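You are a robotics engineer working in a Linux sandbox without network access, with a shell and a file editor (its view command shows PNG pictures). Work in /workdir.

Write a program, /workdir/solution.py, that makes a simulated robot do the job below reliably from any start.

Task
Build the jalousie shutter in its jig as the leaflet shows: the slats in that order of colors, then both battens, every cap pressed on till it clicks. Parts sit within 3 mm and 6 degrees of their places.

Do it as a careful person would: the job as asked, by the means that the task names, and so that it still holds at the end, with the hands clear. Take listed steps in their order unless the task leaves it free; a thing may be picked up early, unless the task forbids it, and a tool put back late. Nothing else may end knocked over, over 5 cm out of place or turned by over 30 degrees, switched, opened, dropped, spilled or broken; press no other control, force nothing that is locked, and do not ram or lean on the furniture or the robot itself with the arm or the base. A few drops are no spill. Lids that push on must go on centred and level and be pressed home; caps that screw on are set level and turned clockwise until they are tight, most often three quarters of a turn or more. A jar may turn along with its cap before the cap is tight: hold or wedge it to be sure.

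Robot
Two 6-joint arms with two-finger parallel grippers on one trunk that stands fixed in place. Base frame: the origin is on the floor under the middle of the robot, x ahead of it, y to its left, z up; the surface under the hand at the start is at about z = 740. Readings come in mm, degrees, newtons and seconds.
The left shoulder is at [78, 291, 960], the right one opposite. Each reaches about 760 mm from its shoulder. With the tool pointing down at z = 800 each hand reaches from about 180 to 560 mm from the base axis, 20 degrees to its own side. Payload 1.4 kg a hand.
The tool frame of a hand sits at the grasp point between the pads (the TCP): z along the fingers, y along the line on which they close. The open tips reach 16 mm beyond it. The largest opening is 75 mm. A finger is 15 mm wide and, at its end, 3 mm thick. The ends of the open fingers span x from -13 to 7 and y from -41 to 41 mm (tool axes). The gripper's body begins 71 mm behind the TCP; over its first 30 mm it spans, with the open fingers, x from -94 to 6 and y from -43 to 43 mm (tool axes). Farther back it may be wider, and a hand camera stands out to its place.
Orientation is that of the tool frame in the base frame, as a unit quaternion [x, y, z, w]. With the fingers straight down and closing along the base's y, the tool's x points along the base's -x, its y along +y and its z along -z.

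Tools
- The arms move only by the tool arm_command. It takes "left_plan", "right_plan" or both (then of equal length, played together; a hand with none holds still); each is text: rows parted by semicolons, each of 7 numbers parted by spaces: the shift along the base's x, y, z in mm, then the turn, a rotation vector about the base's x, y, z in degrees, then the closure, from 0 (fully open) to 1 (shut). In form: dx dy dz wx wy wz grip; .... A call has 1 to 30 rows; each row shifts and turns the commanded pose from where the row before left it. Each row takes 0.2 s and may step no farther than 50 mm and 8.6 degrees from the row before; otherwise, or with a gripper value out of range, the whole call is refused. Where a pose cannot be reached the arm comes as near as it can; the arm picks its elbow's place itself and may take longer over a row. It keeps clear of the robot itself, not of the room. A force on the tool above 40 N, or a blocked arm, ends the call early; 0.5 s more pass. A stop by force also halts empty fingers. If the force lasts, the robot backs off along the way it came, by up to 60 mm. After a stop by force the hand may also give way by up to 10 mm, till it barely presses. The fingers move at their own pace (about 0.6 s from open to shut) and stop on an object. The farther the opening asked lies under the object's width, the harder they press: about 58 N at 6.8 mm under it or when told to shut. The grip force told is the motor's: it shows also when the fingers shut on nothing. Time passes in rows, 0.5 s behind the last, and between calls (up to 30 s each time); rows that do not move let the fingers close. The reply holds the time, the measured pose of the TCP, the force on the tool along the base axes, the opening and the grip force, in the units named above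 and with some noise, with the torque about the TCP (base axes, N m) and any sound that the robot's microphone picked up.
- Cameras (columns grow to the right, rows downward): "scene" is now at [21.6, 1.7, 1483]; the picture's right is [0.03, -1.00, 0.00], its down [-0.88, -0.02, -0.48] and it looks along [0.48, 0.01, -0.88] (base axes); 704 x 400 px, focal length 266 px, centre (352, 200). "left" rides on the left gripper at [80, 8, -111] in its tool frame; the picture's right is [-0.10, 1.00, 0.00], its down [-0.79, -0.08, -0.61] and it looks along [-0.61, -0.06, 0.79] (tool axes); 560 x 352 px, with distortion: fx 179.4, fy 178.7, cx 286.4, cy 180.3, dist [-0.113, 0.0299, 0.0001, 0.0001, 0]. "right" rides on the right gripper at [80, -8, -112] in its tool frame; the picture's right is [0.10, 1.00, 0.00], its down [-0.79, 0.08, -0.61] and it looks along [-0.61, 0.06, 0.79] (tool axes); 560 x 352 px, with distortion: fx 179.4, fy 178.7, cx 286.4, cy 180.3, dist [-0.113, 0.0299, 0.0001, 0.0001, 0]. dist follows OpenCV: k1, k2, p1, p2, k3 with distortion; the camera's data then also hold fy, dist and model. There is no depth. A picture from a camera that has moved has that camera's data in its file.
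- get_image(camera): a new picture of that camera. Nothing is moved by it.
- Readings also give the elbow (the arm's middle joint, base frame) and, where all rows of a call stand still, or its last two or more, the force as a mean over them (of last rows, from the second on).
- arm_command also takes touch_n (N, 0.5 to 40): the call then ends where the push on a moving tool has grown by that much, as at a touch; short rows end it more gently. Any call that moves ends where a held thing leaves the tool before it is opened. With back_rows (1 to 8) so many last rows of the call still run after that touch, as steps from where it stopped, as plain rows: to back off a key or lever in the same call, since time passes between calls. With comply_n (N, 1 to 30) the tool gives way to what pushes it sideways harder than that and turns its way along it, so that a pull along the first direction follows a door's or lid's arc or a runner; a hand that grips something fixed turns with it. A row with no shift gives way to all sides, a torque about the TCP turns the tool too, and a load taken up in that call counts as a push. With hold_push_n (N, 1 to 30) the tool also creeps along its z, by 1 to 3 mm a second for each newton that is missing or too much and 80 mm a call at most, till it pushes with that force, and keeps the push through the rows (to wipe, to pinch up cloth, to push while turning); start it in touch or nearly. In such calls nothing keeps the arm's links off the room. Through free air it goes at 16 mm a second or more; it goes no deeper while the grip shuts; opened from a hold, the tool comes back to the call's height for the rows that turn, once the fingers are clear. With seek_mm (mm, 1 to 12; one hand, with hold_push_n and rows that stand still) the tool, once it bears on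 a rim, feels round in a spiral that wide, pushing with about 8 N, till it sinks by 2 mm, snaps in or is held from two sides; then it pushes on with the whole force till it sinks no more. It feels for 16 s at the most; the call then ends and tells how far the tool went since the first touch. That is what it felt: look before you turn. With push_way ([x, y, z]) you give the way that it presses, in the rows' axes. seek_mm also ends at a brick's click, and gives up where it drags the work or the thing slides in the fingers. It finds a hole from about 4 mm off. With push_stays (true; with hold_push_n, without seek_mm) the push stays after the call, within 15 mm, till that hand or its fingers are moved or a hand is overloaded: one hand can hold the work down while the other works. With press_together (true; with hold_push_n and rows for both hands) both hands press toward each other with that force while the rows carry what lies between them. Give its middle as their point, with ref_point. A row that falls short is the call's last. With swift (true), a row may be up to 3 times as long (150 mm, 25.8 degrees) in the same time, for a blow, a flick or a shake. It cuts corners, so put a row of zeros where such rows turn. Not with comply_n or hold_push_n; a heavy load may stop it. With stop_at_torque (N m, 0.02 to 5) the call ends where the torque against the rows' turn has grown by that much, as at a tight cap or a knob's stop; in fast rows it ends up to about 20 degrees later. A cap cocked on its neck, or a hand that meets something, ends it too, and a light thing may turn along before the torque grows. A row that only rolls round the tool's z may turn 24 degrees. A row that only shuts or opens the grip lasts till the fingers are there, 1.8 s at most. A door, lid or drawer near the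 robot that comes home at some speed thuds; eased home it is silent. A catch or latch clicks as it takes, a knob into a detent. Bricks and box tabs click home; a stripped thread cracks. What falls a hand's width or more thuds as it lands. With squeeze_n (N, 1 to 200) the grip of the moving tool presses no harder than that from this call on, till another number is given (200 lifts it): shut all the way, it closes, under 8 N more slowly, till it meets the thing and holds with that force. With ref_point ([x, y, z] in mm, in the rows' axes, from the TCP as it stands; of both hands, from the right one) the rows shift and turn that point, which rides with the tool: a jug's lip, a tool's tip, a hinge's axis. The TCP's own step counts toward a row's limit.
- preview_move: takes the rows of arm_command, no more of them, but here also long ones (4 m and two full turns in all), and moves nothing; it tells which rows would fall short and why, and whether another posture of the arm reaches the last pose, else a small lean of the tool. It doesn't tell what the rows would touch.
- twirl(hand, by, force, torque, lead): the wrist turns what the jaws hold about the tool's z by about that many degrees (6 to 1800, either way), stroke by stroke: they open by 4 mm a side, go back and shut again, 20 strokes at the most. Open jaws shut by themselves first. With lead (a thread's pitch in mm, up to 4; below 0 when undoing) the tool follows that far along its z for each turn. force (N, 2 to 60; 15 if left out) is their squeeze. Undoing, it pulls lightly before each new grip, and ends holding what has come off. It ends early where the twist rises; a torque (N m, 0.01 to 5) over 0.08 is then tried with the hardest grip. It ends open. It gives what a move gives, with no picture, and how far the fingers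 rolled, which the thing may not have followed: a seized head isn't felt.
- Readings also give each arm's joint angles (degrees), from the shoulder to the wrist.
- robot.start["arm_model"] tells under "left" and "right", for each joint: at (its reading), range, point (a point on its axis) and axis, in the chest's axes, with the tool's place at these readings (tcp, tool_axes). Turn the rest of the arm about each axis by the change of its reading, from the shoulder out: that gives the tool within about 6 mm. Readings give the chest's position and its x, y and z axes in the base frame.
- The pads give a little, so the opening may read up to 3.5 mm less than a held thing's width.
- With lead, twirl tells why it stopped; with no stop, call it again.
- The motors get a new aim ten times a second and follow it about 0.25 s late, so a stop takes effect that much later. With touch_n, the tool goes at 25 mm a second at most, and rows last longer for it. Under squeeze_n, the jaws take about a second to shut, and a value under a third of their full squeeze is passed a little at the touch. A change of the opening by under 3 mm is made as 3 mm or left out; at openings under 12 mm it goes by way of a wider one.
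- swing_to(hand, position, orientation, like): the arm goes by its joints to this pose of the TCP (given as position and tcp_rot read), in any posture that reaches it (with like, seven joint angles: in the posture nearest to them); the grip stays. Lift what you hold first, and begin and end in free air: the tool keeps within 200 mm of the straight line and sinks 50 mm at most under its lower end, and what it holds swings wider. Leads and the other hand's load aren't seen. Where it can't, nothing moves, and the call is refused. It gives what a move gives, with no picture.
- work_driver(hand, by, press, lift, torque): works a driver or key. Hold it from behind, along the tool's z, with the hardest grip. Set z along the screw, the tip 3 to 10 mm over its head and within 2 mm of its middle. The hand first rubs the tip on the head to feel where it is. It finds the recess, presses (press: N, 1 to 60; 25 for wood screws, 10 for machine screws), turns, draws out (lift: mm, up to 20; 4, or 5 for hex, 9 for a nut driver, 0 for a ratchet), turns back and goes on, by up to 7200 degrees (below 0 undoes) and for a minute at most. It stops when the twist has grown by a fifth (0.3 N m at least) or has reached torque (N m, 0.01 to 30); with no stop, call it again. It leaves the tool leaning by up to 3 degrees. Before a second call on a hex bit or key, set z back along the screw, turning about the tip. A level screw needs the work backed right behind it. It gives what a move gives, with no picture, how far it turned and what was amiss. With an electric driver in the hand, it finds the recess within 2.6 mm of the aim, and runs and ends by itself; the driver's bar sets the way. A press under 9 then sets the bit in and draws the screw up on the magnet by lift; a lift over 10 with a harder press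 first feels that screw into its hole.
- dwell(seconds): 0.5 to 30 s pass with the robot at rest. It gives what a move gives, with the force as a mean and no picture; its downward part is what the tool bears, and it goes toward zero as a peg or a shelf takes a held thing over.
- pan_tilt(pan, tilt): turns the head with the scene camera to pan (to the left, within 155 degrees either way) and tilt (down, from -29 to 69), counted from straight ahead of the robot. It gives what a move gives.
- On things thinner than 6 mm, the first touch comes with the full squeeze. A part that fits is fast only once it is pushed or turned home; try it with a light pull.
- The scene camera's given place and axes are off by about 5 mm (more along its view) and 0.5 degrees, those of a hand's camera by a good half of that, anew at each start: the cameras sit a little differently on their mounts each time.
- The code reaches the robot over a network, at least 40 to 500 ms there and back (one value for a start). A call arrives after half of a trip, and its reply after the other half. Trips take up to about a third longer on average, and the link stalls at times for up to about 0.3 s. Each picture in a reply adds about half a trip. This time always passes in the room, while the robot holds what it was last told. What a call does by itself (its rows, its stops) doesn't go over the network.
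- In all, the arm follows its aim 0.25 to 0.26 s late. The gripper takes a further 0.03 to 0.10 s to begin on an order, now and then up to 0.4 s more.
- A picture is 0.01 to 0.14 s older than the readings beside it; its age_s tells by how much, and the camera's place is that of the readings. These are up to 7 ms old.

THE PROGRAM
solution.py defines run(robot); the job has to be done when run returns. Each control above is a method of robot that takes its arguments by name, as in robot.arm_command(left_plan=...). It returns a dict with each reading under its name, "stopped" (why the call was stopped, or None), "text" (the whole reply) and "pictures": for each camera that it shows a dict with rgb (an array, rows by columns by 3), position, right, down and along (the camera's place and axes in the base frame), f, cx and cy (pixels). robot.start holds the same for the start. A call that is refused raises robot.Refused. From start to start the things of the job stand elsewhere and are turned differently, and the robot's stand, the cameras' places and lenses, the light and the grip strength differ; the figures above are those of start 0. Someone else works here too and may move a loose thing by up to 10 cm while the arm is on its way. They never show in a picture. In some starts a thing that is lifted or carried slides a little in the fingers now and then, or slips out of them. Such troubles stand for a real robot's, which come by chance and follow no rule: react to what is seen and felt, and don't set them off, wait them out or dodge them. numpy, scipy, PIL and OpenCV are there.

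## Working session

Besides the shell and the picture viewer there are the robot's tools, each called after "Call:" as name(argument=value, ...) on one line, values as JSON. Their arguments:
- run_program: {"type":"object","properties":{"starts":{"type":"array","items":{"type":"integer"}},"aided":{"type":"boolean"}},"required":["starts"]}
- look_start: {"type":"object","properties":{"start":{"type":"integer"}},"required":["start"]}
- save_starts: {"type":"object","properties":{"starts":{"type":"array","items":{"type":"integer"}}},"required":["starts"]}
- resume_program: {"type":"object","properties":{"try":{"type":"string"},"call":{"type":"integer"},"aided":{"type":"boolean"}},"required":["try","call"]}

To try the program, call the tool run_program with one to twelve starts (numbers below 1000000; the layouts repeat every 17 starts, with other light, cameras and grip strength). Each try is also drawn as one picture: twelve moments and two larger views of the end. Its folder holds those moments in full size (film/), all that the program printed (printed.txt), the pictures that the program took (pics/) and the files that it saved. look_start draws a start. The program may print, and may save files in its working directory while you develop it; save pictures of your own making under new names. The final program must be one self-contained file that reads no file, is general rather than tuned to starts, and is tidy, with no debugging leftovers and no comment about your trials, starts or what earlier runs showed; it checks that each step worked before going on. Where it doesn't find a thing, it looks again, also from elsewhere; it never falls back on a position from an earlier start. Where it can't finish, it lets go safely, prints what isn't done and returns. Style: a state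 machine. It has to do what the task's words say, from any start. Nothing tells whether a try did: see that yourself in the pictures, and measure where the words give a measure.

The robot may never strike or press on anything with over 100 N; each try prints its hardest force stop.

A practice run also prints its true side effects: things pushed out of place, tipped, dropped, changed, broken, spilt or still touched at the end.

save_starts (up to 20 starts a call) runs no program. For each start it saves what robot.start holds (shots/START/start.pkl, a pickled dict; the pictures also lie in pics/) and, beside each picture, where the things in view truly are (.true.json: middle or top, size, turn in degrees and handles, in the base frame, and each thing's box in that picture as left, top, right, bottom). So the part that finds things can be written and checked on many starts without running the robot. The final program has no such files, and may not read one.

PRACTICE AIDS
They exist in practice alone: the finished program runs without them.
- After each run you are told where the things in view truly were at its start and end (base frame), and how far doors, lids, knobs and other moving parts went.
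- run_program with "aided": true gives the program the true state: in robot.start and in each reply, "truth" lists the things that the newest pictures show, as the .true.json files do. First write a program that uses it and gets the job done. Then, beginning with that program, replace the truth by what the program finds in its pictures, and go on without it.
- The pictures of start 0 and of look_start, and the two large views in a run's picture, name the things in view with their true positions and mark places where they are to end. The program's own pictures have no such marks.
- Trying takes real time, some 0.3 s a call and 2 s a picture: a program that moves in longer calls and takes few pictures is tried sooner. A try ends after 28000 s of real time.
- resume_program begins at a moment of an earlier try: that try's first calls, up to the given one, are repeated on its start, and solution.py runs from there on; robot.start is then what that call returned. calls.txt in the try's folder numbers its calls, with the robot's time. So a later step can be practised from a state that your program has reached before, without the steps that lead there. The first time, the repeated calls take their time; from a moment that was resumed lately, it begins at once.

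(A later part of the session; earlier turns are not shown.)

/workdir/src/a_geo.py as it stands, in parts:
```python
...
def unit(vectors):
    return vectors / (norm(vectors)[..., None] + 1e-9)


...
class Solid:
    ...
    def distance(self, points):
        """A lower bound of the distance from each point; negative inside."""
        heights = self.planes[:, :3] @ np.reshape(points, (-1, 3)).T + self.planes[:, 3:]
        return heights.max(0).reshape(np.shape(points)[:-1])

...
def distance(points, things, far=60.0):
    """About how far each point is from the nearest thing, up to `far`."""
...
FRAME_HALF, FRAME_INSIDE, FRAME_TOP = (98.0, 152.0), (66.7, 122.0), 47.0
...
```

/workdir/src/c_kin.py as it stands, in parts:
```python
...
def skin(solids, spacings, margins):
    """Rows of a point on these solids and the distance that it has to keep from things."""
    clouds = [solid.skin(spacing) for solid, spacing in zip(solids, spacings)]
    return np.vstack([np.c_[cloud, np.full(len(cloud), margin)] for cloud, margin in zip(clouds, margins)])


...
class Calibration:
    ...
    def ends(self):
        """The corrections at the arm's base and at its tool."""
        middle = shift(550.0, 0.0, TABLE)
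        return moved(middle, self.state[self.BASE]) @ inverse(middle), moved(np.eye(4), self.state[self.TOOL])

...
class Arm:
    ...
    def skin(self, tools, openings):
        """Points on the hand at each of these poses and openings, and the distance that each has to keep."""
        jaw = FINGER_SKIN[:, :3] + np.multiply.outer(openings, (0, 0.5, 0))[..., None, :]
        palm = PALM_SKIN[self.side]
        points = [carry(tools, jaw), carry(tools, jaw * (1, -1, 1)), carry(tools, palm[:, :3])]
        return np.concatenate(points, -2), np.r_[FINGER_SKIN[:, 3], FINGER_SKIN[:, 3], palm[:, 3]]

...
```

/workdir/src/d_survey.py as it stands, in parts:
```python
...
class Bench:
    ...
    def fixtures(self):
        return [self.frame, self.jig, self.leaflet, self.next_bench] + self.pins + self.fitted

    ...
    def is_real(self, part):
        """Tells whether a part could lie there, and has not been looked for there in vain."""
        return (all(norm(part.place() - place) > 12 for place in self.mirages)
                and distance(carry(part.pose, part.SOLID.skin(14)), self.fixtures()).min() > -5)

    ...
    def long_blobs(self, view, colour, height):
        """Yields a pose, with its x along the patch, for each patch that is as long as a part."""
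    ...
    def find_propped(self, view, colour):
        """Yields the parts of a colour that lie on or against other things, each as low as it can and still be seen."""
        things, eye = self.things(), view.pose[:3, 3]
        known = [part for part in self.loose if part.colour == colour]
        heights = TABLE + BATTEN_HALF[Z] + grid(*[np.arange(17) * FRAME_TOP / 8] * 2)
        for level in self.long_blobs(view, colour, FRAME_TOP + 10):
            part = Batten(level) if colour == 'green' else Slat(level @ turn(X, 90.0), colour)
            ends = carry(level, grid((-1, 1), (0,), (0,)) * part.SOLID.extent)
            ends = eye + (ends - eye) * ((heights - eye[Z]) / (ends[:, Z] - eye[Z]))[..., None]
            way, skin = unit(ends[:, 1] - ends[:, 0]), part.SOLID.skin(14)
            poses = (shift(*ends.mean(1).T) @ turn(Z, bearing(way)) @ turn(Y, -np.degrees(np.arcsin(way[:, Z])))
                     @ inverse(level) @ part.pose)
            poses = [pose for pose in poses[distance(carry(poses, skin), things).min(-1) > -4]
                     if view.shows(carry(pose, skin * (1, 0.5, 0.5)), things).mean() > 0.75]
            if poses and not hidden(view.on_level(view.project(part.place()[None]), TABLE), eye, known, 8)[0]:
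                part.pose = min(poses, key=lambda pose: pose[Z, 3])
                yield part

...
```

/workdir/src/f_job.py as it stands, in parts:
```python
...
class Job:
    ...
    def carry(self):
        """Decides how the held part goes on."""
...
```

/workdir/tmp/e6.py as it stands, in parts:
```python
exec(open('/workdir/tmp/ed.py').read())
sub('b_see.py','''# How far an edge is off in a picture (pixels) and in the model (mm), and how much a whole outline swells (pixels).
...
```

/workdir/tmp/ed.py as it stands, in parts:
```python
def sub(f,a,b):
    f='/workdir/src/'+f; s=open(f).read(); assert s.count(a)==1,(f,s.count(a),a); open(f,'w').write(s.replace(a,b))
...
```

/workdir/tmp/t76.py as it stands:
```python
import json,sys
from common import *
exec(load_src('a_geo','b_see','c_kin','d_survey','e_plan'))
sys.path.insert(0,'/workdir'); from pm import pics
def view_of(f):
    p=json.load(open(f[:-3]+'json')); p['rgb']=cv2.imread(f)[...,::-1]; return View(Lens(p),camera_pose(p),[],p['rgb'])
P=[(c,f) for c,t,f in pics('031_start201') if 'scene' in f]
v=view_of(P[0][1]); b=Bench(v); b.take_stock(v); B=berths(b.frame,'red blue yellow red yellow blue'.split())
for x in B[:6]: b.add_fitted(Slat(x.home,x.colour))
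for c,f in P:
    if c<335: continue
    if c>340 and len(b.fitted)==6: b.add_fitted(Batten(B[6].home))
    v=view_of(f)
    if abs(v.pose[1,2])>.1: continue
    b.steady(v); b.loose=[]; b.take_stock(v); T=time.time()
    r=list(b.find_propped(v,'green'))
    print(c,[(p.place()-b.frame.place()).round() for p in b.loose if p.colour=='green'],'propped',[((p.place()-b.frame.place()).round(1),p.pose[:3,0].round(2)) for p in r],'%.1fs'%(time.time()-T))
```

View /workdir/tmp/z.png

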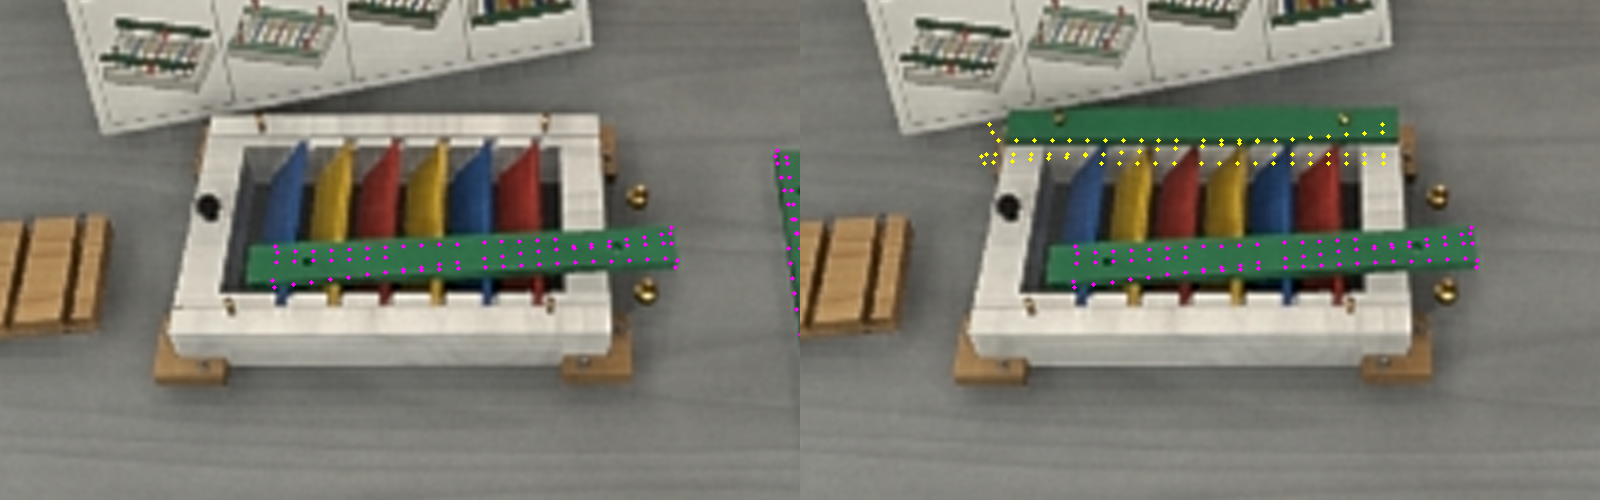

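```bash
cd /workdir/tmp; python3 - <<'E'
exec(open('/workdir/tmp/ed.py').read())
sub('d_survey.py',"distance(carry(part.pose, part.SOLID.skin(14)), self.fixtures()).min() > -5)","distance(carry(part.pose, part.SOLID.skin(6)), self.fixtures()).min() > -5)")
sub('d_survey.py',"self.long_blobs(view, colour, FRAME_TOP + 10)","self.long_blobs(view, colour, FRAME_TOP + 2)")
sub('d_survey.py',"way, skin = unit(ends[:, 1] - ends[:, 0]), part.SOLID.skin(14)","way, skin = unit(ends[:, 1] - ends[:, 0]), part.SOLID.skin(6)")
E
OMP_NUM_THREADS=1 python3 t76.py; ls; cat ../runs/031_start201/printed.txt; sed -n 325,340p ../runs/031_start201/calls.txt
```

```text
335 [array([ -57., -312.,    4.])] propped [(array([-31.1, -43.8,  39.7]), array([ 0.01,  0.99, -0.11]))] 3.2s
384 [] propped [(array([-31.2, -43.8,  39.7]), array([ 0.01,  0.99, -0.11]))] 1.3s
388 [] propped [(array([-31.8, -37.7,  39.7]), array([-0.05, -0.98,  0.19]))] 1.2s
424 [] propped [(array([-32.3, -37.7,  39.7]), array([-0.06, -0.98,  0.19]))] 1.2s
428 [] propped [(array([-34.3, -33.7,  36.8]), array([-0.01,  0.99, -0.13]))] 1.2s
432 [] propped [(array([-33.4, -39.7,  39.7]), array([-0.01,  0.99, -0.11]))] 1.2s
439 [] propped [(array([-32.9, -41.2,  39.7]), array([-0.01,  0.99, -0.11]))] 1.2s
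473 [] propped [(array([-32.9, -41.3,  39.7]), array([-0.01,  0.99, -0.11]))] 1.2s
481 [] propped [(array([-33.4, -40.6,  39.7]), array([-0.01,  0.99, -0.11]))] 1.2s
517 [] propped [(array([-33.4, -40.9,  39.7]), array([-0.01,  0.99, -0.11]))] 1.2s
524 [] propped [(array([-33.7, -38.2,  39.7]), array([-0.01,  0.99, -0.11]))] 1.2s
562 [] propped [(array([-33.5, -38.1,  39.7]), array([-0.02,  0.99, -0.11]))] 1.2s
567 [] propped [(array([-52.5, -41.1,  51.5]), array([-0.2 ,  0.98,  0.  ]))] 0.7s
568 [] propped [(array([-52.5, -41. ,  51.5]), array([-0.2 ,  0.98,  0.  ]))] 0.8s
573 [] propped [(array([-80.1, -53.5,  51.5]), array([-0.45,  0.89,  0.  ]))] 0.9s
587 [] propped [(array([-80.5, -53. ,  51.5]), array([-0.45,  0.89,  0.  ]))] 0.9s
D.pkl
D2.pkl
a.txt
a1.txt
a2.txt
after.txt
b.txt
b67.npy
ba0.py
before.txt
capsum.py
ck.py
common.py
draw.py
e1.py
e2.py
e3.py
e4.py
e5.py
e6.py
ed.py
ed0.py
final_v1.py
fing.py
fit1.py
fit2.py
fit3.py
ims.pkl
lag.py
lay.py
m0.png
m1.png
m2.png
o1.pkl
o1.txt
o2.pkl
o2.txt
o3.txt
reach.py
src_019
src_021
src_027b
src_ctx11
src_ctx4
src_ctx5
src_ctx6
src_ctx8
stiff.py
t1.py
t10.py
t11.py
t12.py
t13.py
t14.py
t15.py
t16.py
t17.py
t2.py
t20.py
t21.py
t22.py
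t23.py
t24.py
t25.py
t3.py
t30.py
t31.py
t32.py
t33.py
t4.py
t40.py
t41.py
t42.py
t43.py
t44.py
t45.py
t46.py
t47.py
t48.py
t49.py
t5.py
t50.py
t51.py
t52.py
t53.py
t54.py
t55.py
t56.py
t57.py
t58.py
t59.py
t6.py
t60.py
t61.py
t62.py
t63.py
t64.py
t65.py
t66.py
t67.py
t68.py
t69.py
t7.py
t70.py
t71.py
t72.py
t73.py
t74.py
t75.py
t76.py
t77.py
t8.py
t9.py
x1.py
x2.py
x5.py
x6.py
z.png
the leaflet shows, from the right: red, blue, yellow, red, yellow, blue
insert: slat 4 does not go in
insert: slat 4 does not go in
insert: slat 4 does not go in
hand_over: stopped in row 1 (left hand): the held thing left the tool; the commanded pose is now the measured one
pick: the part is not where it was seen
search: a green part is not in sight
pick: the part is not where it was seen
pick: the part is not where it was seen
pick: the part is not where it was seen
search: a green part is not in sight
pick: the part is not where it was seen
search: a green part is not in sight
pick: the part is not where it was seen
search: a green part is not in sight
pick: the part is not where it was seen
pick: the right arm cannot reach its pose
pick: the part is not where it was seen
choose: no grip brings a part to the near batten
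pick: the part is not where it was seen
choose: no grip brings a part to the near batten
not done: the near batten, cap 1, cap 2, cap 3, cap 4
325 827.4 s get_image
326 830.3 s arm_command
327 830.4 s get_image
328 833.0 s arm_command
329 834.6 s arm_command
330 835.8 s arm_command
331 837.2 s arm_command
332 843.6 s arm_command
333 844.4 s swing_to
334 849.6 s arm_command
335 849.7 s get_image
336 856.6 s arm_command
337 856.7 s get_image
338 859.5 s arm_command
339 861.6 s arm_command
340 861.6 s get_image
```

```bash
cd /workdir; cat src/e_plan.py
```

```text
# ---------------------------------------------------------------- grips and berths

PAD, TIP = np.array([2.0, 0.0, 12.0]), np.array([[-3.0, 0.0, 16.0], [6.0, 0.0, 16.0]])
UPRIGHT = np.array([0.0, 0.0, -1.0])
GAPE, LET_GO = 14.0, 7.0


class Grips:
    """Poses of the tool in a part's axes, the widths that they close on, and how awkward they are."""

    def __init__(self, poses, widths, costs):
        self.poses = np.reshape(poses, (-1, 4, 4))
        self.widths, self.costs = (np.broadcast_to(values, len(self.poses)) for values in (widths, costs))

    def __getitem__(self, which):
        return Grips(self.poses[which], self.widths[which], self.costs[which])

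    def __add__(self, other):
        return Grips(np.r_[self.poses, other.poses], np.r_[self.widths, other.widths], np.r_[self.costs, other.costs])

    def __len__(self):
        return len(self.poses)

    def plus(self, costs):
        """Those grips that are still possible with these further costs."""
        return Grips(self.poses, self.widths, self.costs + costs)[np.isfinite(costs)]

    def shortlist(self, count, chance):
        return self[np.argsort(self.costs + chance.exponential(0.6, len(self)))[:count]]

    def under(self, symmetries):
        count = len(symmetries)
        return Grips(symmetries @ self.poses[:, None], self.widths.repeat(count), self.costs.repeat(count))


def pinch(offset, lean, floor):
    """Grips from above that close along y at x = offset, lean toward x, and reach down to z = floor."""
    leaning = turn(Y, -lean) @ DOWN
    lowest = carry(leaning, TIP - PAD)[..., Z].min(-1)
    return shift(offset, 0.0, floor - lowest) @ leaning @ shift(*-PAD)


def slat_grips():
    """By the faces, or by the long edges when it lies flat."""
    offset, lean = grid(np.arange(-48, 49, 12), np.arange(-20, 56, 5)).T
    costs = (offset / 45) ** 2 + ((lean - 20) / 40) ** 2
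    return (Grips(pinch(offset, lean, SLAT_HALF[Z] - 15), 2 * SLAT_HALF[Y], costs)
            + Grips(turn(X, -90.0) @ pinch(offset, lean, 1 - SLAT_HALF[Y]), 2 * SLAT_HALF[Z], costs + 1)[::3])


def batten_grips():
    """Across the width; rolled so that the pads bear on two opposite edges; or by the faces at a corner."""
    offset, lean, roll = grid(np.arange(-140, 141, 20), np.arange(-24, 65, 8), (0, -15, 15, -21, 21)).T
    cos, sin = np.cos(np.radians(roll)), np.abs(np.sin(np.radians(roll)))
    bite = np.where(roll == 0, BATTEN_HALF[Z] - 1, np.abs(BATTEN_HALF[Y] * sin - BATTEN_HALF[Z] * cos) + 5)
    costs = (offset / 80) ** 2 + ((lean - 15) / 45) ** 2 + (roll / 11) ** 2
    across = Grips(turn(X, roll) @ pinch(offset, lean, -bite), 2 * (BATTEN_HALF[Y] * cos + BATTEN_HALF[Z] * sin), costs)
    heading, flip = grid(np.arange(10, 91, 8), (0, 180)).T
    corner = shift(BATTEN_HALF[X] - 13, 13 - BATTEN_HALF[Y]) @ turn(Z, heading) @ turn(X, -90.0) @ turn(Z, flip)
    return across + Grips(corner @ shift(*-PAD), 2 * BATTEN_HALF[Z], 3.0)


def cap_grips():
    """Low down on its wall; for a long reach also a little higher."""
    lean, far = np.r_[-50:45:5, 45:58:1.25], np.r_[50:61:1.25]
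    return (Grips(pinch(0.0, lean, 3.5 - CAP_HEIGHT / 2), 2 * CAP_RADIUS, ((lean - 15) / 30) ** 2)
            + Grips(pinch(0.0, far, 6.0 - CAP_HEIGHT / 2), 2 * CAP_RADIUS, ((far - 15) / 30) ** 2 + 2.5))


def postures():
    """Poses of the hand at every heading and lean, with the edge of its fingertips at the origin."""
    heading, lean = grid(np.arange(0, 360, 15), np.arange(-45, 61, 7.5)).T
    return Grips(turn(Z, heading) @ turn(Y, -lean) @ DOWN @ shift(*-TIP[(lean >= 0) * 1].T), 0.0, (lean / 30) ** 2)


HALF_TURNS = np.array([np.eye(4)] + [turn(axis, 180.0) for axis in (Z, X, Y)])
GRIPS = {Slat: slat_grips(), Batten: batten_grips(), Cap: cap_grips()}
ALL_ROUND = Grips(turn(Y, np.arange(0.0, 360.0, 7.5)) @ shift(*-PAD), 2 * CAP_RADIUS, 0.0)
POSTURES = postures()
PART_SKIN = {kind: kind.SOLID.skin(14) for kind in GRIPS}
SYMMETRIES = {Slat: HALF_TURNS, Batten: HALF_TURNS, Cap: turn(Z, np.arange(0.0, 360.0, 5.0))}


class Berth:
    """Where a part belongs. It goes in along its z and meets the frame `entry` mm before it is home.

    `stops` lists how far from home its going in is checked, and `releases` how far from home it may be let go.
    `targets` are the poses that will do; a cap may come tilted, since it rights itself.
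    """

    def __init__(self, name, kind, colour, home, entry=0.0, stops=(), releases=(0,), tilts=(0, -7, 7)):
        self.name, self.kind, self.colour, self.home, self.way = name, kind, colour, home, -home[:3, Z]
        self.entry, self.stops, self.releases = entry, stops, releases
        self.targets, self.costs = home @ HALF_TURNS, np.zeros(len(HALF_TURNS))
        if kind is Cap:
            heading, tilt = grid(np.arange(0, 360, 6 if entry else 12), tilts).T
            mouth = MOUTH[0, Z] + (0.0 if entry else CAP_RADIUS * np.abs(np.sin(np.radians(tilt))))
            self.targets = home @ shift(z=mouth) @ turn(Z, heading) @ turn(Y, tilt) @ shift(*-MOUTH[0])
            self.costs = np.abs(tilt) / 3.5

    def short_of(self, pose, length):
        return shift(*-length * self.way) @ pose

    def offsets(self, pose, wanted):
        """By how much the corners of a part's leading end are off where they should be."""
        depths = carry(wanted, self.kind.SOLID.corners) @ self.way
        leading = MOUTH if self.kind is Cap else self.kind.SOLID.corners[depths > depths.max() - 1]
        return carry(pose, leading) - carry(wanted, leading)

    def aside(self, pose, wanted):
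        return norm(np.cross(self.offsets(pose, wanted), self.way)).max()

    def behind(self, pose, wanted):
        return -(self.offsets(pose, wanted) @ self.way).min()


def berths(frame, order):
    """The leaflet's steps: the slats from the right, the far and the near batten, and the caps."""
    result = [Berth(f'slat {number + 1}', Slat, colour, frame.pose @ shift(0.0, y + 14.8, 25.9) @ turn(X, GROOVE_SLANT),
                    52.0, (43, 36), (4, 8, 12, 17, 23)) for number, (y, colour) in enumerate(zip(GROOVES, order))]
    result += [Berth(f'the {name} batten', Batten, 'green', frame.pose @ shift(x, 0.0, FRAME_TOP + BATTEN_HALF[Z])
                     @ turn(Z, 90.0), PIN_TOP - FRAME_TOP, (8,), (2, 5, 8, 10, 12))
               for name, x in (('far', PINS[0, X]), ('near', PINS[-1, X]))]
    height = FRAME_TOP + 2 * BATTEN_HALF[Z]
    return result + [Berth(f'cap {number + 1}', Cap, 'brass', frame.pose @ shift(x, y, height + CAP_HEIGHT / 2),
                           PIN_TOP - height) for number, (x, y) in enumerate(PINS)]


# ---------------------------------------------------------------- planning

PARKED = np.array([-45.0, 2.0, 98.0, 65.0, 90.0, 0.0])
STAND_OFF, CLEAR_STRIP = 40.0, (-290.0, -200.0)
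SWAP_COST, RELAY_COST, LAST_RESORT = 2.0, 3.0, 40.0
WITHDRAWAL, RUN_UP, RAKED_TO = 28.0, 16.0, (660.0, 675.0, 690.0)


def strain(spare, least, weight=18.0):
    """The cost of working with this much to spare; a little less than the least is a last resort."""
    return np.select([spare > least, spare > least - 1.5], [weight / (np.maximum(spare, 0) + 2), LAST_RESORT], np.inf)


def off_trunk(points):
    """How far a cloud of points keeps from the trunk and the shoulders."""
    return np.maximum(points[..., X] - 172.0, np.abs(points[..., Y]) - 400.0).min(-1)


class Planner:
    """Chooses grips, hand-overs, viewpoints and routes that the arms can reach and that touch nothing.

    With some `whim` it strays from its best choice, so that a step that failed is tried in another way.
    """

    def __init__(self, arms, bench, chance, whim=0.0):
        self.arms, self.bench, self.chance, self.whim, self.spots = arms, bench, chance, whim, {}

    def other(self, arm):
        return self.arms[arm is self.arms[0]]

    def without(self, part):
        """A planner for the time when a part has been picked up."""
        planner = copy.copy(self)
        planner.bench = copy.copy(self.bench)
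        planner.bench.loose = [other for other in self.bench.loose if other is not part]
        return planner

    def uniform(self, low, high, count):
        return self.chance.uniform(low, high, (count,) + np.shape(low))

    def room(self, arm, tools, openings, things):
        """How much room the hand has to spare at each pose. The fingertips may go right down to the table."""
        points, margins = arm.skin(tools, openings)
        height = points[..., Z] - TABLE
        height = np.where((margins == 0) & (height > 0.3), np.inf, height - 0.3)
        room = (np.minimum(distance(points, things, 40.0), height) - margins).min(-1)
        return np.minimum(off_trunk(points) - 15, room)

    def link_room(self, arm, angles, things):
        """How far the arm's links keep from things and from the table at each of these angles."""
        frames = arm.calibration.frames(angles)
        points = np.concatenate([carry(frames[:, joint], cloud) for joint, cloud in LINK_SKIN.items()], 1)
        return np.minimum(distance(points, things), points[..., Z] - TABLE).min(-1)

    def whole_room(self, arm, angles, opening, things, laden=True):
        """How much room the whole arm, with what it carries, has to spare at each of these angles."""
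        tools = arm.calibration.frames(angles)[:, 6]
        points, margins = arm.skin(tools, opening)
        if laden and arm.part:
            load = carry(tools @ inverse(arm.grip), PART_SKIN[type(arm.part)])
            points, margins = np.concatenate([points, load], 1), np.r_[margins, np.zeros(load.shape[1])]
        room = (np.minimum(distance(points, things), points[..., Z] - TABLE) - margins).min(-1)
        return np.min([room, off_trunk(points), self.link_room(arm, angles, things) - 10], 0)

    def obstacles(self, arm):
        other = self.other(arm)
        return self.bench.things() + other.body() + ([other.part] if other.part else [])

    def rate(self, arm, tools, openings, way, stretch, things):
        """The cost of working at each of these poses of the tool, coming along a way and drawing back."""
        stations = shift(*np.outer(-way, (0, 0.4 * stretch, stretch)))[:, None] @ tools.reshape(-1, 4, 4)
        stations = np.concatenate([stations, stations[:1] @ shift(z=-WITHDRAWAL)])
        angles, slack = arm.calibration.solve(stations)
        costs = strain(slack.min(0), 2.5) + self.chance.exponential(self.whim, slack.shape[1])
        openings = np.broadcast_to(openings, tools.shape[:-2]).ravel()
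        for which in np.array_split(np.flatnonzero(np.isfinite(costs)), np.isfinite(costs).sum() // 300 + 1):
            costs[which] += strain(self.room(arm, stations[:, which], openings[which], things).min(0), 0.0, 4.0)
            costs[which] += strain(self.link_room(arm, angles[0, which], things) - 7.5, 0.0, 10.0)
        return costs.reshape(tools.shape[:-2])

    def grips(self, arm, kind):
        """The grips in which the palm and the camera stay off the part."""
        grips, palm = GRIPS[kind], PALM_SKIN[arm.side]
        return grips[(kind.SOLID.distance(carry(grips.poses, palm[:, :3])) - palm[:, 3]).min(-1) > 4]

    def picking(self, arm, part, grips, things=None):
        """The cost of picking a part up, for each grip and symmetry."""
        tools = part.pose @ SYMMETRIES[type(part)] @ grips.poses[:, None]
        things = things or self.bench.things(part)
        return self.rate(arm, tools, grips.widths[:, None] + GAPE, UPRIGHT, STAND_OFF, things)

    def placing(self, arm, berth, grips):
        """The cost of putting a part in its berth, for each grip, target and point of release."""
        tools = berth.targets @ grips.poses[:, None]
        return np.stack([self.rate(arm, berth.short_of(tools, release), grips.widths[:, None] + LET_GO, berth.way,
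                                   berth.entry + 25 - release, self.bench.things()) + berth.costs + 0.07 * release
                         for release in berth.releases], -1)

    def meetings(self, kind):
        """Poses in free air in which a part might change hands."""
        poses = shift(*self.uniform((270, -120, 880), (460, 120, 1020), 3000).T)
        poses[:, :3, :3] = Rotation.from_quat(self.chance.normal(size=(3000, 4))).as_matrix()
        return self.in_free_air(kind, poses)

    def in_free_air(self, kind, poses):
        return poses[carry(poses, kind.SOLID.corners)[..., Z].min(-1) > TABLE + 125]

    def hazard(self, kind, poses):
        """The cost of a part's being high up at these poses, or over anything but the bare table before the frame."""
        points = carry(inverse(self.bench.frame.pose) @ poses, grid((-0.7, 0, 0.7), (0,), (0,)) * kind.SOLID.extent)
        beyond, short = np.maximum(points[..., X] - CLEAR_STRIP[1], 0), np.maximum(CLEAR_STRIP[0] - points[..., X], 0)
        return (beyond / 40 + short / 15 + (points[..., Z] - 200) / 150).mean(-1)

    def swapping(self, giver, kind, gives, takes, meetings):
        """Yields, for each grip of the giver, the cost of handing over to each of the taker's at each meeting."""
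        taker = self.other(giver)
        giving, taking = (strain(arm.calibration.solve(meetings @ grips.poses[:, None])[1], 10)
                          for arm, grips in ((giver, gives), (taker, takes)))
        points, margins = taker.skin(takes.poses, takes.widths + GAPE)
        taking += self.hazard(kind, meetings)
        for pose, width, cost in zip(gives.poses, gives.widths, giving):
            room = (distance(points, giver.hand(pose, width + GAPE)) - margins).min(-1)
            crowding = np.where(room > 10, 15 / np.maximum(room, 1), np.inf)
            yield (SWAP_COST + crowding + takes.costs)[:, None] + cost + taking

    def takes(self, taker, berth, swaps):
        """The best grips for the hand that takes a part over, with what the rest of the way costs."""
        grips = self.grips(taker, berth.kind)
        grips = grips.shortlist(120, self.chance) if swaps else grips
        return self.onward(taker, berth, grips, swaps).shortlist(24, self.chance).under(SYMMETRIES[berth.kind])

    def free_spots(self, tilts=(0, -7, 7)):
        """Places on the table, before the frame, where a cap can be put down."""
        spots = self.bench.frame.pose @ shift(*grid((-265, -195), np.arange(-180, 181, 90), (CAP_HEIGHT / 2,)).T)
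        return [Berth('the table', Cap, 'brass', spot, tilts=tilts)
                for spot in spots[distance(spots[:, :3, 3], self.bench.things()) > 45]]

    def relays(self, berth):
        """Free spots from which a cap can go straight to its berth, and what that costs."""
        if berth not in self.spots:
            grips = [self.onward(arm, berth, self.grips(arm, Cap), 0).shortlist(8, self.chance) for arm in self.arms]
            costs = {spot: min((self.picking(arm, Cap(spot.home), some).min(1) + some.costs).min(initial=np.inf)
                               for arm, some in zip(self.arms, grips)) for spot in self.free_spots()}
            self.spots[berth] = [(spot, costs[spot] + RELAY_COST) for spot in sorted(costs, key=costs.get)
                                 if np.isfinite(costs[spot])]
        return self.spots[berth]

    def onward(self, arm, berth, grips, swaps):
        """Adds to these grips the cost of bringing a part to its berth, changing grips at most so often."""
        if not len(grips):
            return grips
        direct = grips.plus(self.placing(arm, berth, grips).min((1, 2)))
        if not swaps:
            return direct
        few = grips.shortlist(5 if berth.kind is Cap else 30, self.chance)
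        if berth.kind is Cap:
            costs = [self.placing(arm, spot, few).min((1, 2)) + cost for spot, cost in self.relays(berth)[:8]]
            return direct + few.plus(np.min(costs + [np.full(len(few), np.inf)], 0))
        takes = self.takes(self.other(arm), berth, swaps - 1)
        costs = self.swapping(arm, berth.kind, few, takes, self.meetings(berth.kind))
        return direct + few.plus(np.array([each.min(initial=np.inf) for each in costs]))

    def first_grip(self, parts, berth):
        """The part to pick up for a berth, the arm and the grip; None if it cannot be done."""
        picks, options = [], []
        for part, arm in itertools.product(parts, self.arms):
            grips = self.grips(arm, berth.kind)
            picks.append((part, arm, grips.plus(self.picking(arm, part, grips).min(1))))
        for swaps, good_enough in enumerate((5.5, LAST_RESORT, np.inf)):
            for part, arm, grips in picks:
                grips = self.without(part).onward(arm, berth, grips, swaps)
                if len(grips):
                    options.append((grips.costs.min(), part, arm, grips[grips.costs.argmin()]))
            options.sort(key=lambda option: option[0])
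            if options and options[0][0] < good_enough:
                return options[0][1:]
        return None

    def errand(self, caps, limit=np.inf):
        """A free spot, and the cap, the arm and the grip to bring one of these there; None if that costs too much.

        A cap that has fallen over is put down as nearly upright as the hand can turn it.
        """
        options = []
        for cap, arm in itertools.product(caps, self.arms):
            grips = self.grips(arm, Cap) if cap.stands() else ALL_ROUND
            grips = grips.plus(self.picking(arm, cap, grips).min(1) - grips.costs)
            spots = self.free_spots() if cap.stands() else self.free_spots((0, -15, 15, -30, 30, -90, 90))
            for spot in spots if len(grips) and grips.costs.min() < limit else []:
                costs = grips.costs + self.placing(arm, spot, grips).min((1, 2))
                options.append((costs.min(), spot, cap, arm, grips[costs.argmin()]))
        best = min(options, key=lambda option: option[0], default=(np.inf,))
        return best[1:] if np.isfinite(best[0]) else None

    def fetching(self, cap):
        """The cost of picking a cap up when the frame has its battens and caps on."""
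        shutter = [box((-98, 98), (-152, 152), (0, 56)), box((-91, 91), (-118, 118), (0, 70))]
        things = self.bench.fixtures() + [Thing(shutter, self.bench.frame.pose)]
        return min(self.picking(arm, cap, self.grips(arm, Cap)[::-2], things).min() for arm in self.arms)

    def raking(self, arm, cap, batten, grips, least_room):
        """Ways to draw a cap nearer with a batten's side: the cost, the grip, the batten's last pose and the stroke."""
        toward, things = cap.place() - shoulder(arm.side), self.bench.things(batten, cap)
        turned, afterward = grips.under(HALF_TURNS), {}
        for side, angle, dip, reach in grid((1, -1), np.arange(16, 57, 4), (3, 7, 12, 18, 24), RAKED_TO):
            end = shift(26 - 0.55 * dip, -side * (BATTEN_HALF[Y] + CAP_RADIUS), BATTEN_HALF[Z] - CAP_HEIGHT / 2 - 1)
            touching = (shift(*cap.place()) @ turn(Z, side * angle + bearing(toward)) @ end
                        @ turn(Y, dip) @ shift(-BATTEN_HALF[X]))
            way, length = side * touching[:3, Y], max(norm(toward[:2]) - reach, 20) / np.sin(np.radians(angle))
            poses = shift(*np.outer(way, np.linspace(-RUN_UP, length, 8))) @ touching
            room = min(distance(carry(poses, PART_SKIN[Batten]), things).min(),
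                       distance(cap.place() + np.outer(np.linspace(0, length, 5), way), things).min() - 20)
            if room < least_room:
                continue
            tools = poses[[0, -1], None] @ turned.poses
            costs = self.rate(arm, tools, turned.widths, UPRIGHT, STAND_OFF, things).max(0) + turned.costs
            best = costs.argmin()
            if np.isfinite(costs[best]) and (side, angle, reach) not in afterward:
                afterward[side, angle, reach] = self.fetching(Cap(shift(*length * way) @ cap.pose))
            if np.isfinite(costs[best]) and afterward[side, angle, reach] < LAST_RESORT:
                yield (costs[best] + 20 / room + dip / 8 + length / 100 + 3 * afterward[side, angle, reach],
                       grips[best // len(HALF_TURNS)], poses[-1] @ HALF_TURNS[best % len(HALF_TURNS)],
                       (RUN_UP + length) * way)

    def rake_grip(self, battens, caps):
        """The batten, the arm and the grip with which these caps are best drawn nearer; None if none will do."""
        options = []
        for batten, arm in itertools.product(battens, self.arms):
            grips = self.grips(arm, Batten)
            grips = grips.plus(self.picking(arm, batten, grips).min(1))
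            options += [(cost, batten, arm, grip) for cap in caps if len(grips)
                        for cost, grip, _, _ in self.raking(arm, cap, batten, grips, 7)]
        return min(options, key=lambda option: option[0])[1:] if options else None

    def poking(self, part, point, way, stretch):
        """The arm and the pose of its shut hand that best push on a point of a part."""
        tools, things = shift(*point) @ POSTURES.poses, self.bench.things()
        costs = np.array([self.rate(arm, shift(*-2 * way) @ tools, 0.0, way, stretch, things) for arm in self.arms])
        palms = np.array([distance(carry(tools, PALM_SKIN[arm.side][:, :3]), [part]).min(1) for arm in self.arms])
        costs = np.where(palms > 5, costs + POSTURES.costs + 2 * norm(tools[:, :3, Z] - way), np.inf)
        if not np.isfinite(costs.min()):
            raise Trouble('no hand gets at the part to push it')
        which, pose = np.unravel_index(costs.argmin(), costs.shape)
        return self.arms[which], tools[pose]

    def resting(self, arm):
        """A pose of the tool at which what it holds lies low over a free place of the table; a cap stands upright."""
        places = shift(*grid((330, 420), np.arange(-400, 401, 100), (0,)).T)
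        tools = (places[:, None] @ POSTURES.poses).reshape(-1, 4, 4)
        skin = carry(inverse(arm.grip), PART_SKIN[type(arm.part)])
        tools = shift(z=TABLE - np.minimum(carry(tools, skin)[..., Z].min(-1), -1.0)) @ tools
        points, things = carry(tools, skin), self.bench.things()
        costs = self.rate(arm, tools, arm.width + LET_GO, UPRIGHT, STAND_OFF, things) + points[..., Z].mean(-1) / 3
        costs += 15 * norm((tools @ inverse(arm.grip))[:, :3, Z] + UPRIGHT) * isinstance(arm.part, Cap)
        costs[distance(points, things).min(-1) < (35 if isinstance(arm.part, Cap) else 15)] = np.inf
        if not np.isfinite(costs.min()):
            raise Trouble('there is no place to put the part down')
        return tools[costs.argmin()]

    def hand_over(self, giver, berth, swaps):
        """The cost, the taker's grip and the part's pose for the best hand-over; None if there is none."""
        takes, meetings, best = self.takes(self.other(giver), berth, swaps - 1), self.meetings(berth.kind), None
        for _ in range(3):
            costs = next(self.swapping(giver, berth.kind, Grips(giver.grip, giver.width, 0.0), takes, meetings))
            costs += 0.004 * norm(giver.calibration.solve(meetings @ giver.grip)[0] - giver.aim)
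            cheapest = np.argsort(costs, None)[:min(np.isfinite(costs).sum(), 60)]
            ranked = list(zip(*np.unravel_index(cheapest, costs.shape)))
            best = next(((costs[take, meeting], takes[take], meetings[meeting]) for take, meeting in ranked
                         if self.can_meet(giver, takes[take], meetings[meeting], 9)), best)
            if ranked:
                near = meetings[[meeting for _, meeting in ranked[:12]]].repeat(100, 0)
                steps = self.chance.normal(0, (25, 25, 25, 10, 10, 10), (len(near), 6))
                meetings = self.in_free_air(berth.kind, moved(near, steps))
        return best

    def can_meet(self, giver, take, pose, spare):
        """Tells whether each hand can come and go while the other holds the part at this pose."""
        taker, backs = self.other(giver), shift(z=-np.linspace(0, STAND_OFF + 15, 4))
        (giving, slack), (taking, more) = (arm.calibration.solve(pose @ grip @ backs)
                                           for arm, grip in ((giver, giver.grip), (taker, take.poses[0])))
        things, gape = self.bench.things(), max(take.widths[0], giver.width) + GAPE
        return (min(slack.min(), more.min()) > spare
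                and self.whole_room(giver, giving, gape, things + taker.body(taking[0], gape), False).min() > spare
                and self.whole_room(taker, taking, gape, things + giver.body(giving[0], gape)).min() > spare)

    def viewpoints(self, arm, spot, distances, room, things, count):
        """Angles at which the arm has room and its camera sees a spot beyond the fingertips."""
        toward = spot - shoulder(arm.side)
        heading, tilt, lean, aside, ahead, far = self.uniform((-110, -40, 0, -35, 3, distances[0]),
                                                              (110, 40, 80, 35, 26, distances[1]), 8000).T
        seen = shift(*arm.calibration.mount[:3, 3]) @ turn(X, aside) @ turn(Y, -ahead) @ shift(z=far)
        tools = (shift(*spot) @ turn(Z, heading + bearing(toward)) @ turn(X, tilt) @ turn(Y, -lean) @ DOWN
                 @ shift(*-seen[:, :3, 3].T))
        angles, slack = arm.calibration.solve(tools)
        angles, found = angles[slack > 8], np.zeros((0, 6))
        for some in np.array_split(angles, len(angles) // 300 + 1):
            if len(found) < count:
                found = np.vstack([found, some[self.whole_room(arm, some, FULL_OPENING, things) > room]])
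        return found[:count]

    def insight(self, arm, angles, opening, part, others):
        """What a picture from these angles would tell about a part's pose relative to the frame."""
        body, things = arm.body(angles, opening), self.bench.things(part) + [part]
        view = View(arm.lens, body[2].pose @ arm.calibration.mount, body[:3] + others)
        marks = np.vstack([Edges(view, mark, things).slopes(view) for mark in self.bench.landmarks()])
        doubt = inverse(marks.T @ marks + inverse(spread(view, (2, 2, 2, 0.3, 0.3, 0.3))))
        edges = Edges(view, part, things)
        both = np.c_[edges.slopes(part), edges.slopes(view), edges.fringes(part)] / edges.tolerances[:, None]
        both = both[view.lens.covers(carry(inverse(view.pose), edges.points), 25)]
        information = both.T @ both
        information[6:, 6:] += block_diag(inverse(doubt + spread(view, (0.4,) * 3 + (0,) * 3)), np.eye(3) / FRINGE ** 2)
        return information[:6, :6] - information[:6, 6:] @ np.linalg.solve(information[6:, 6:], information[6:, :6])

    def lookouts(self, arm, part, in_view, in_the_way, known=0.0):
        """Angles from which an arm's camera adds most to what is known of a part's pose, the best first."""
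        things = self.bench.things() + [part] + in_the_way
        candidates = self.viewpoints(arm, part.place(), (150, 400), 20, things, 120)
        if self.whole_room(arm, arm.aim[None], FULL_OPENING, things)[0] > 20:
            candidates = np.vstack([candidates, arm.aim])
        known = known + inverse(spread(part, (2,) * 6))
        levers = np.radians(0.7 * norm(part.SOLID.extent * (1 - np.eye(3))))
        sizes = np.r_[1, 1, 1, (part.pose[:3, :3] ** 2) @ levers ** 2]
        costs = [np.sqrt(np.diag(inverse(known + self.insight(arm, angles, FULL_OPENING, part, in_view))) @ sizes)
                 * (1 + 0.0006 * norm(angles - arm.aim)) for angles in candidates]
        return np.vstack([candidates[np.argsort(costs)], PARKED])

    def watching(self, worker, poses):
        """Lookouts for the idle arm while the other takes its part through these poses; the first one counts."""
        stations, part = worker.calibration.solve(poses @ worker.grip)[0], copy.copy(worker.part)
        part.pose, bodies = poses[0], [worker.body(angles) for angles in stations]
        known = self.insight(worker, stations[0], worker.width, part, [])
        return self.lookouts(self.other(worker), part, bodies[0], sum(bodies, [worker.part]), known)

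    def route(self, arm, goal, wanted):
        """Waypoints by which the arm gets to these angles without touching anything; None if there are none."""
        things, opening = self.obstacles(arm), max(arm.opening, arm.width)
        ends = np.array([arm.aim, goal])
        lifts = shift(*self.uniform((-90, -60, 30), (10, 60, 170), 20).T)
        lifted = arm.calibration.solve(lifts[:, None] @ arm.calibration.frames(ends)[:, 6])[0].reshape(-1, 6)
        between = ends[0] + self.uniform((0,), (1,), 50) * (goal - ends[0]) + self.chance.normal(0, 22, (50, 6))
        nodes = np.vstack([ends, PARKED, lifted, between])
        angles, slack = arm.calibration.solve(arm.calibration.frames(nodes)[:, 6])
        rooms = self.whole_room(arm, nodes, opening, things)
        usable = (np.arange(len(nodes)) < 2) | ((slack > 5) & (rooms > wanted + 5) & (norm(angles - nodes) < 1))
        if rooms[1] < 0:
            return None
        nodes, rooms = nodes[usable], rooms[usable]
        lengths = norm((nodes[:, None] - nodes) * (1, 1, 0.8, 0.5, 0.4, 0.3)) + 3
        proven = np.zeros(lengths.shape, bool)
        for _ in range(150):
            total, before = dijkstra(lengths, indices=1, return_predecessors=True)
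            if not np.isfinite(total[0]):
                return None
            path = [0]
            while path[-1] != 1:
                path.append(before[path[-1]])
            for a, b in zip(path, path[1:]):
                if not proven[a, b]:
                    room = self.whole_room(arm, np.array(arm.steps(nodes[a], nodes[b], 12)), opening, things).min()
                    if room < min(wanted, min(rooms[a], rooms[b]) - 1, max(0.7 * min(rooms[a], rooms[b]), 0)):
                        lengths[a, b] = lengths[b, a] = np.inf
                        break
                    proven[a, b] = proven[b, a] = True
            else:
                return nodes[path[1:]]
        return None
```

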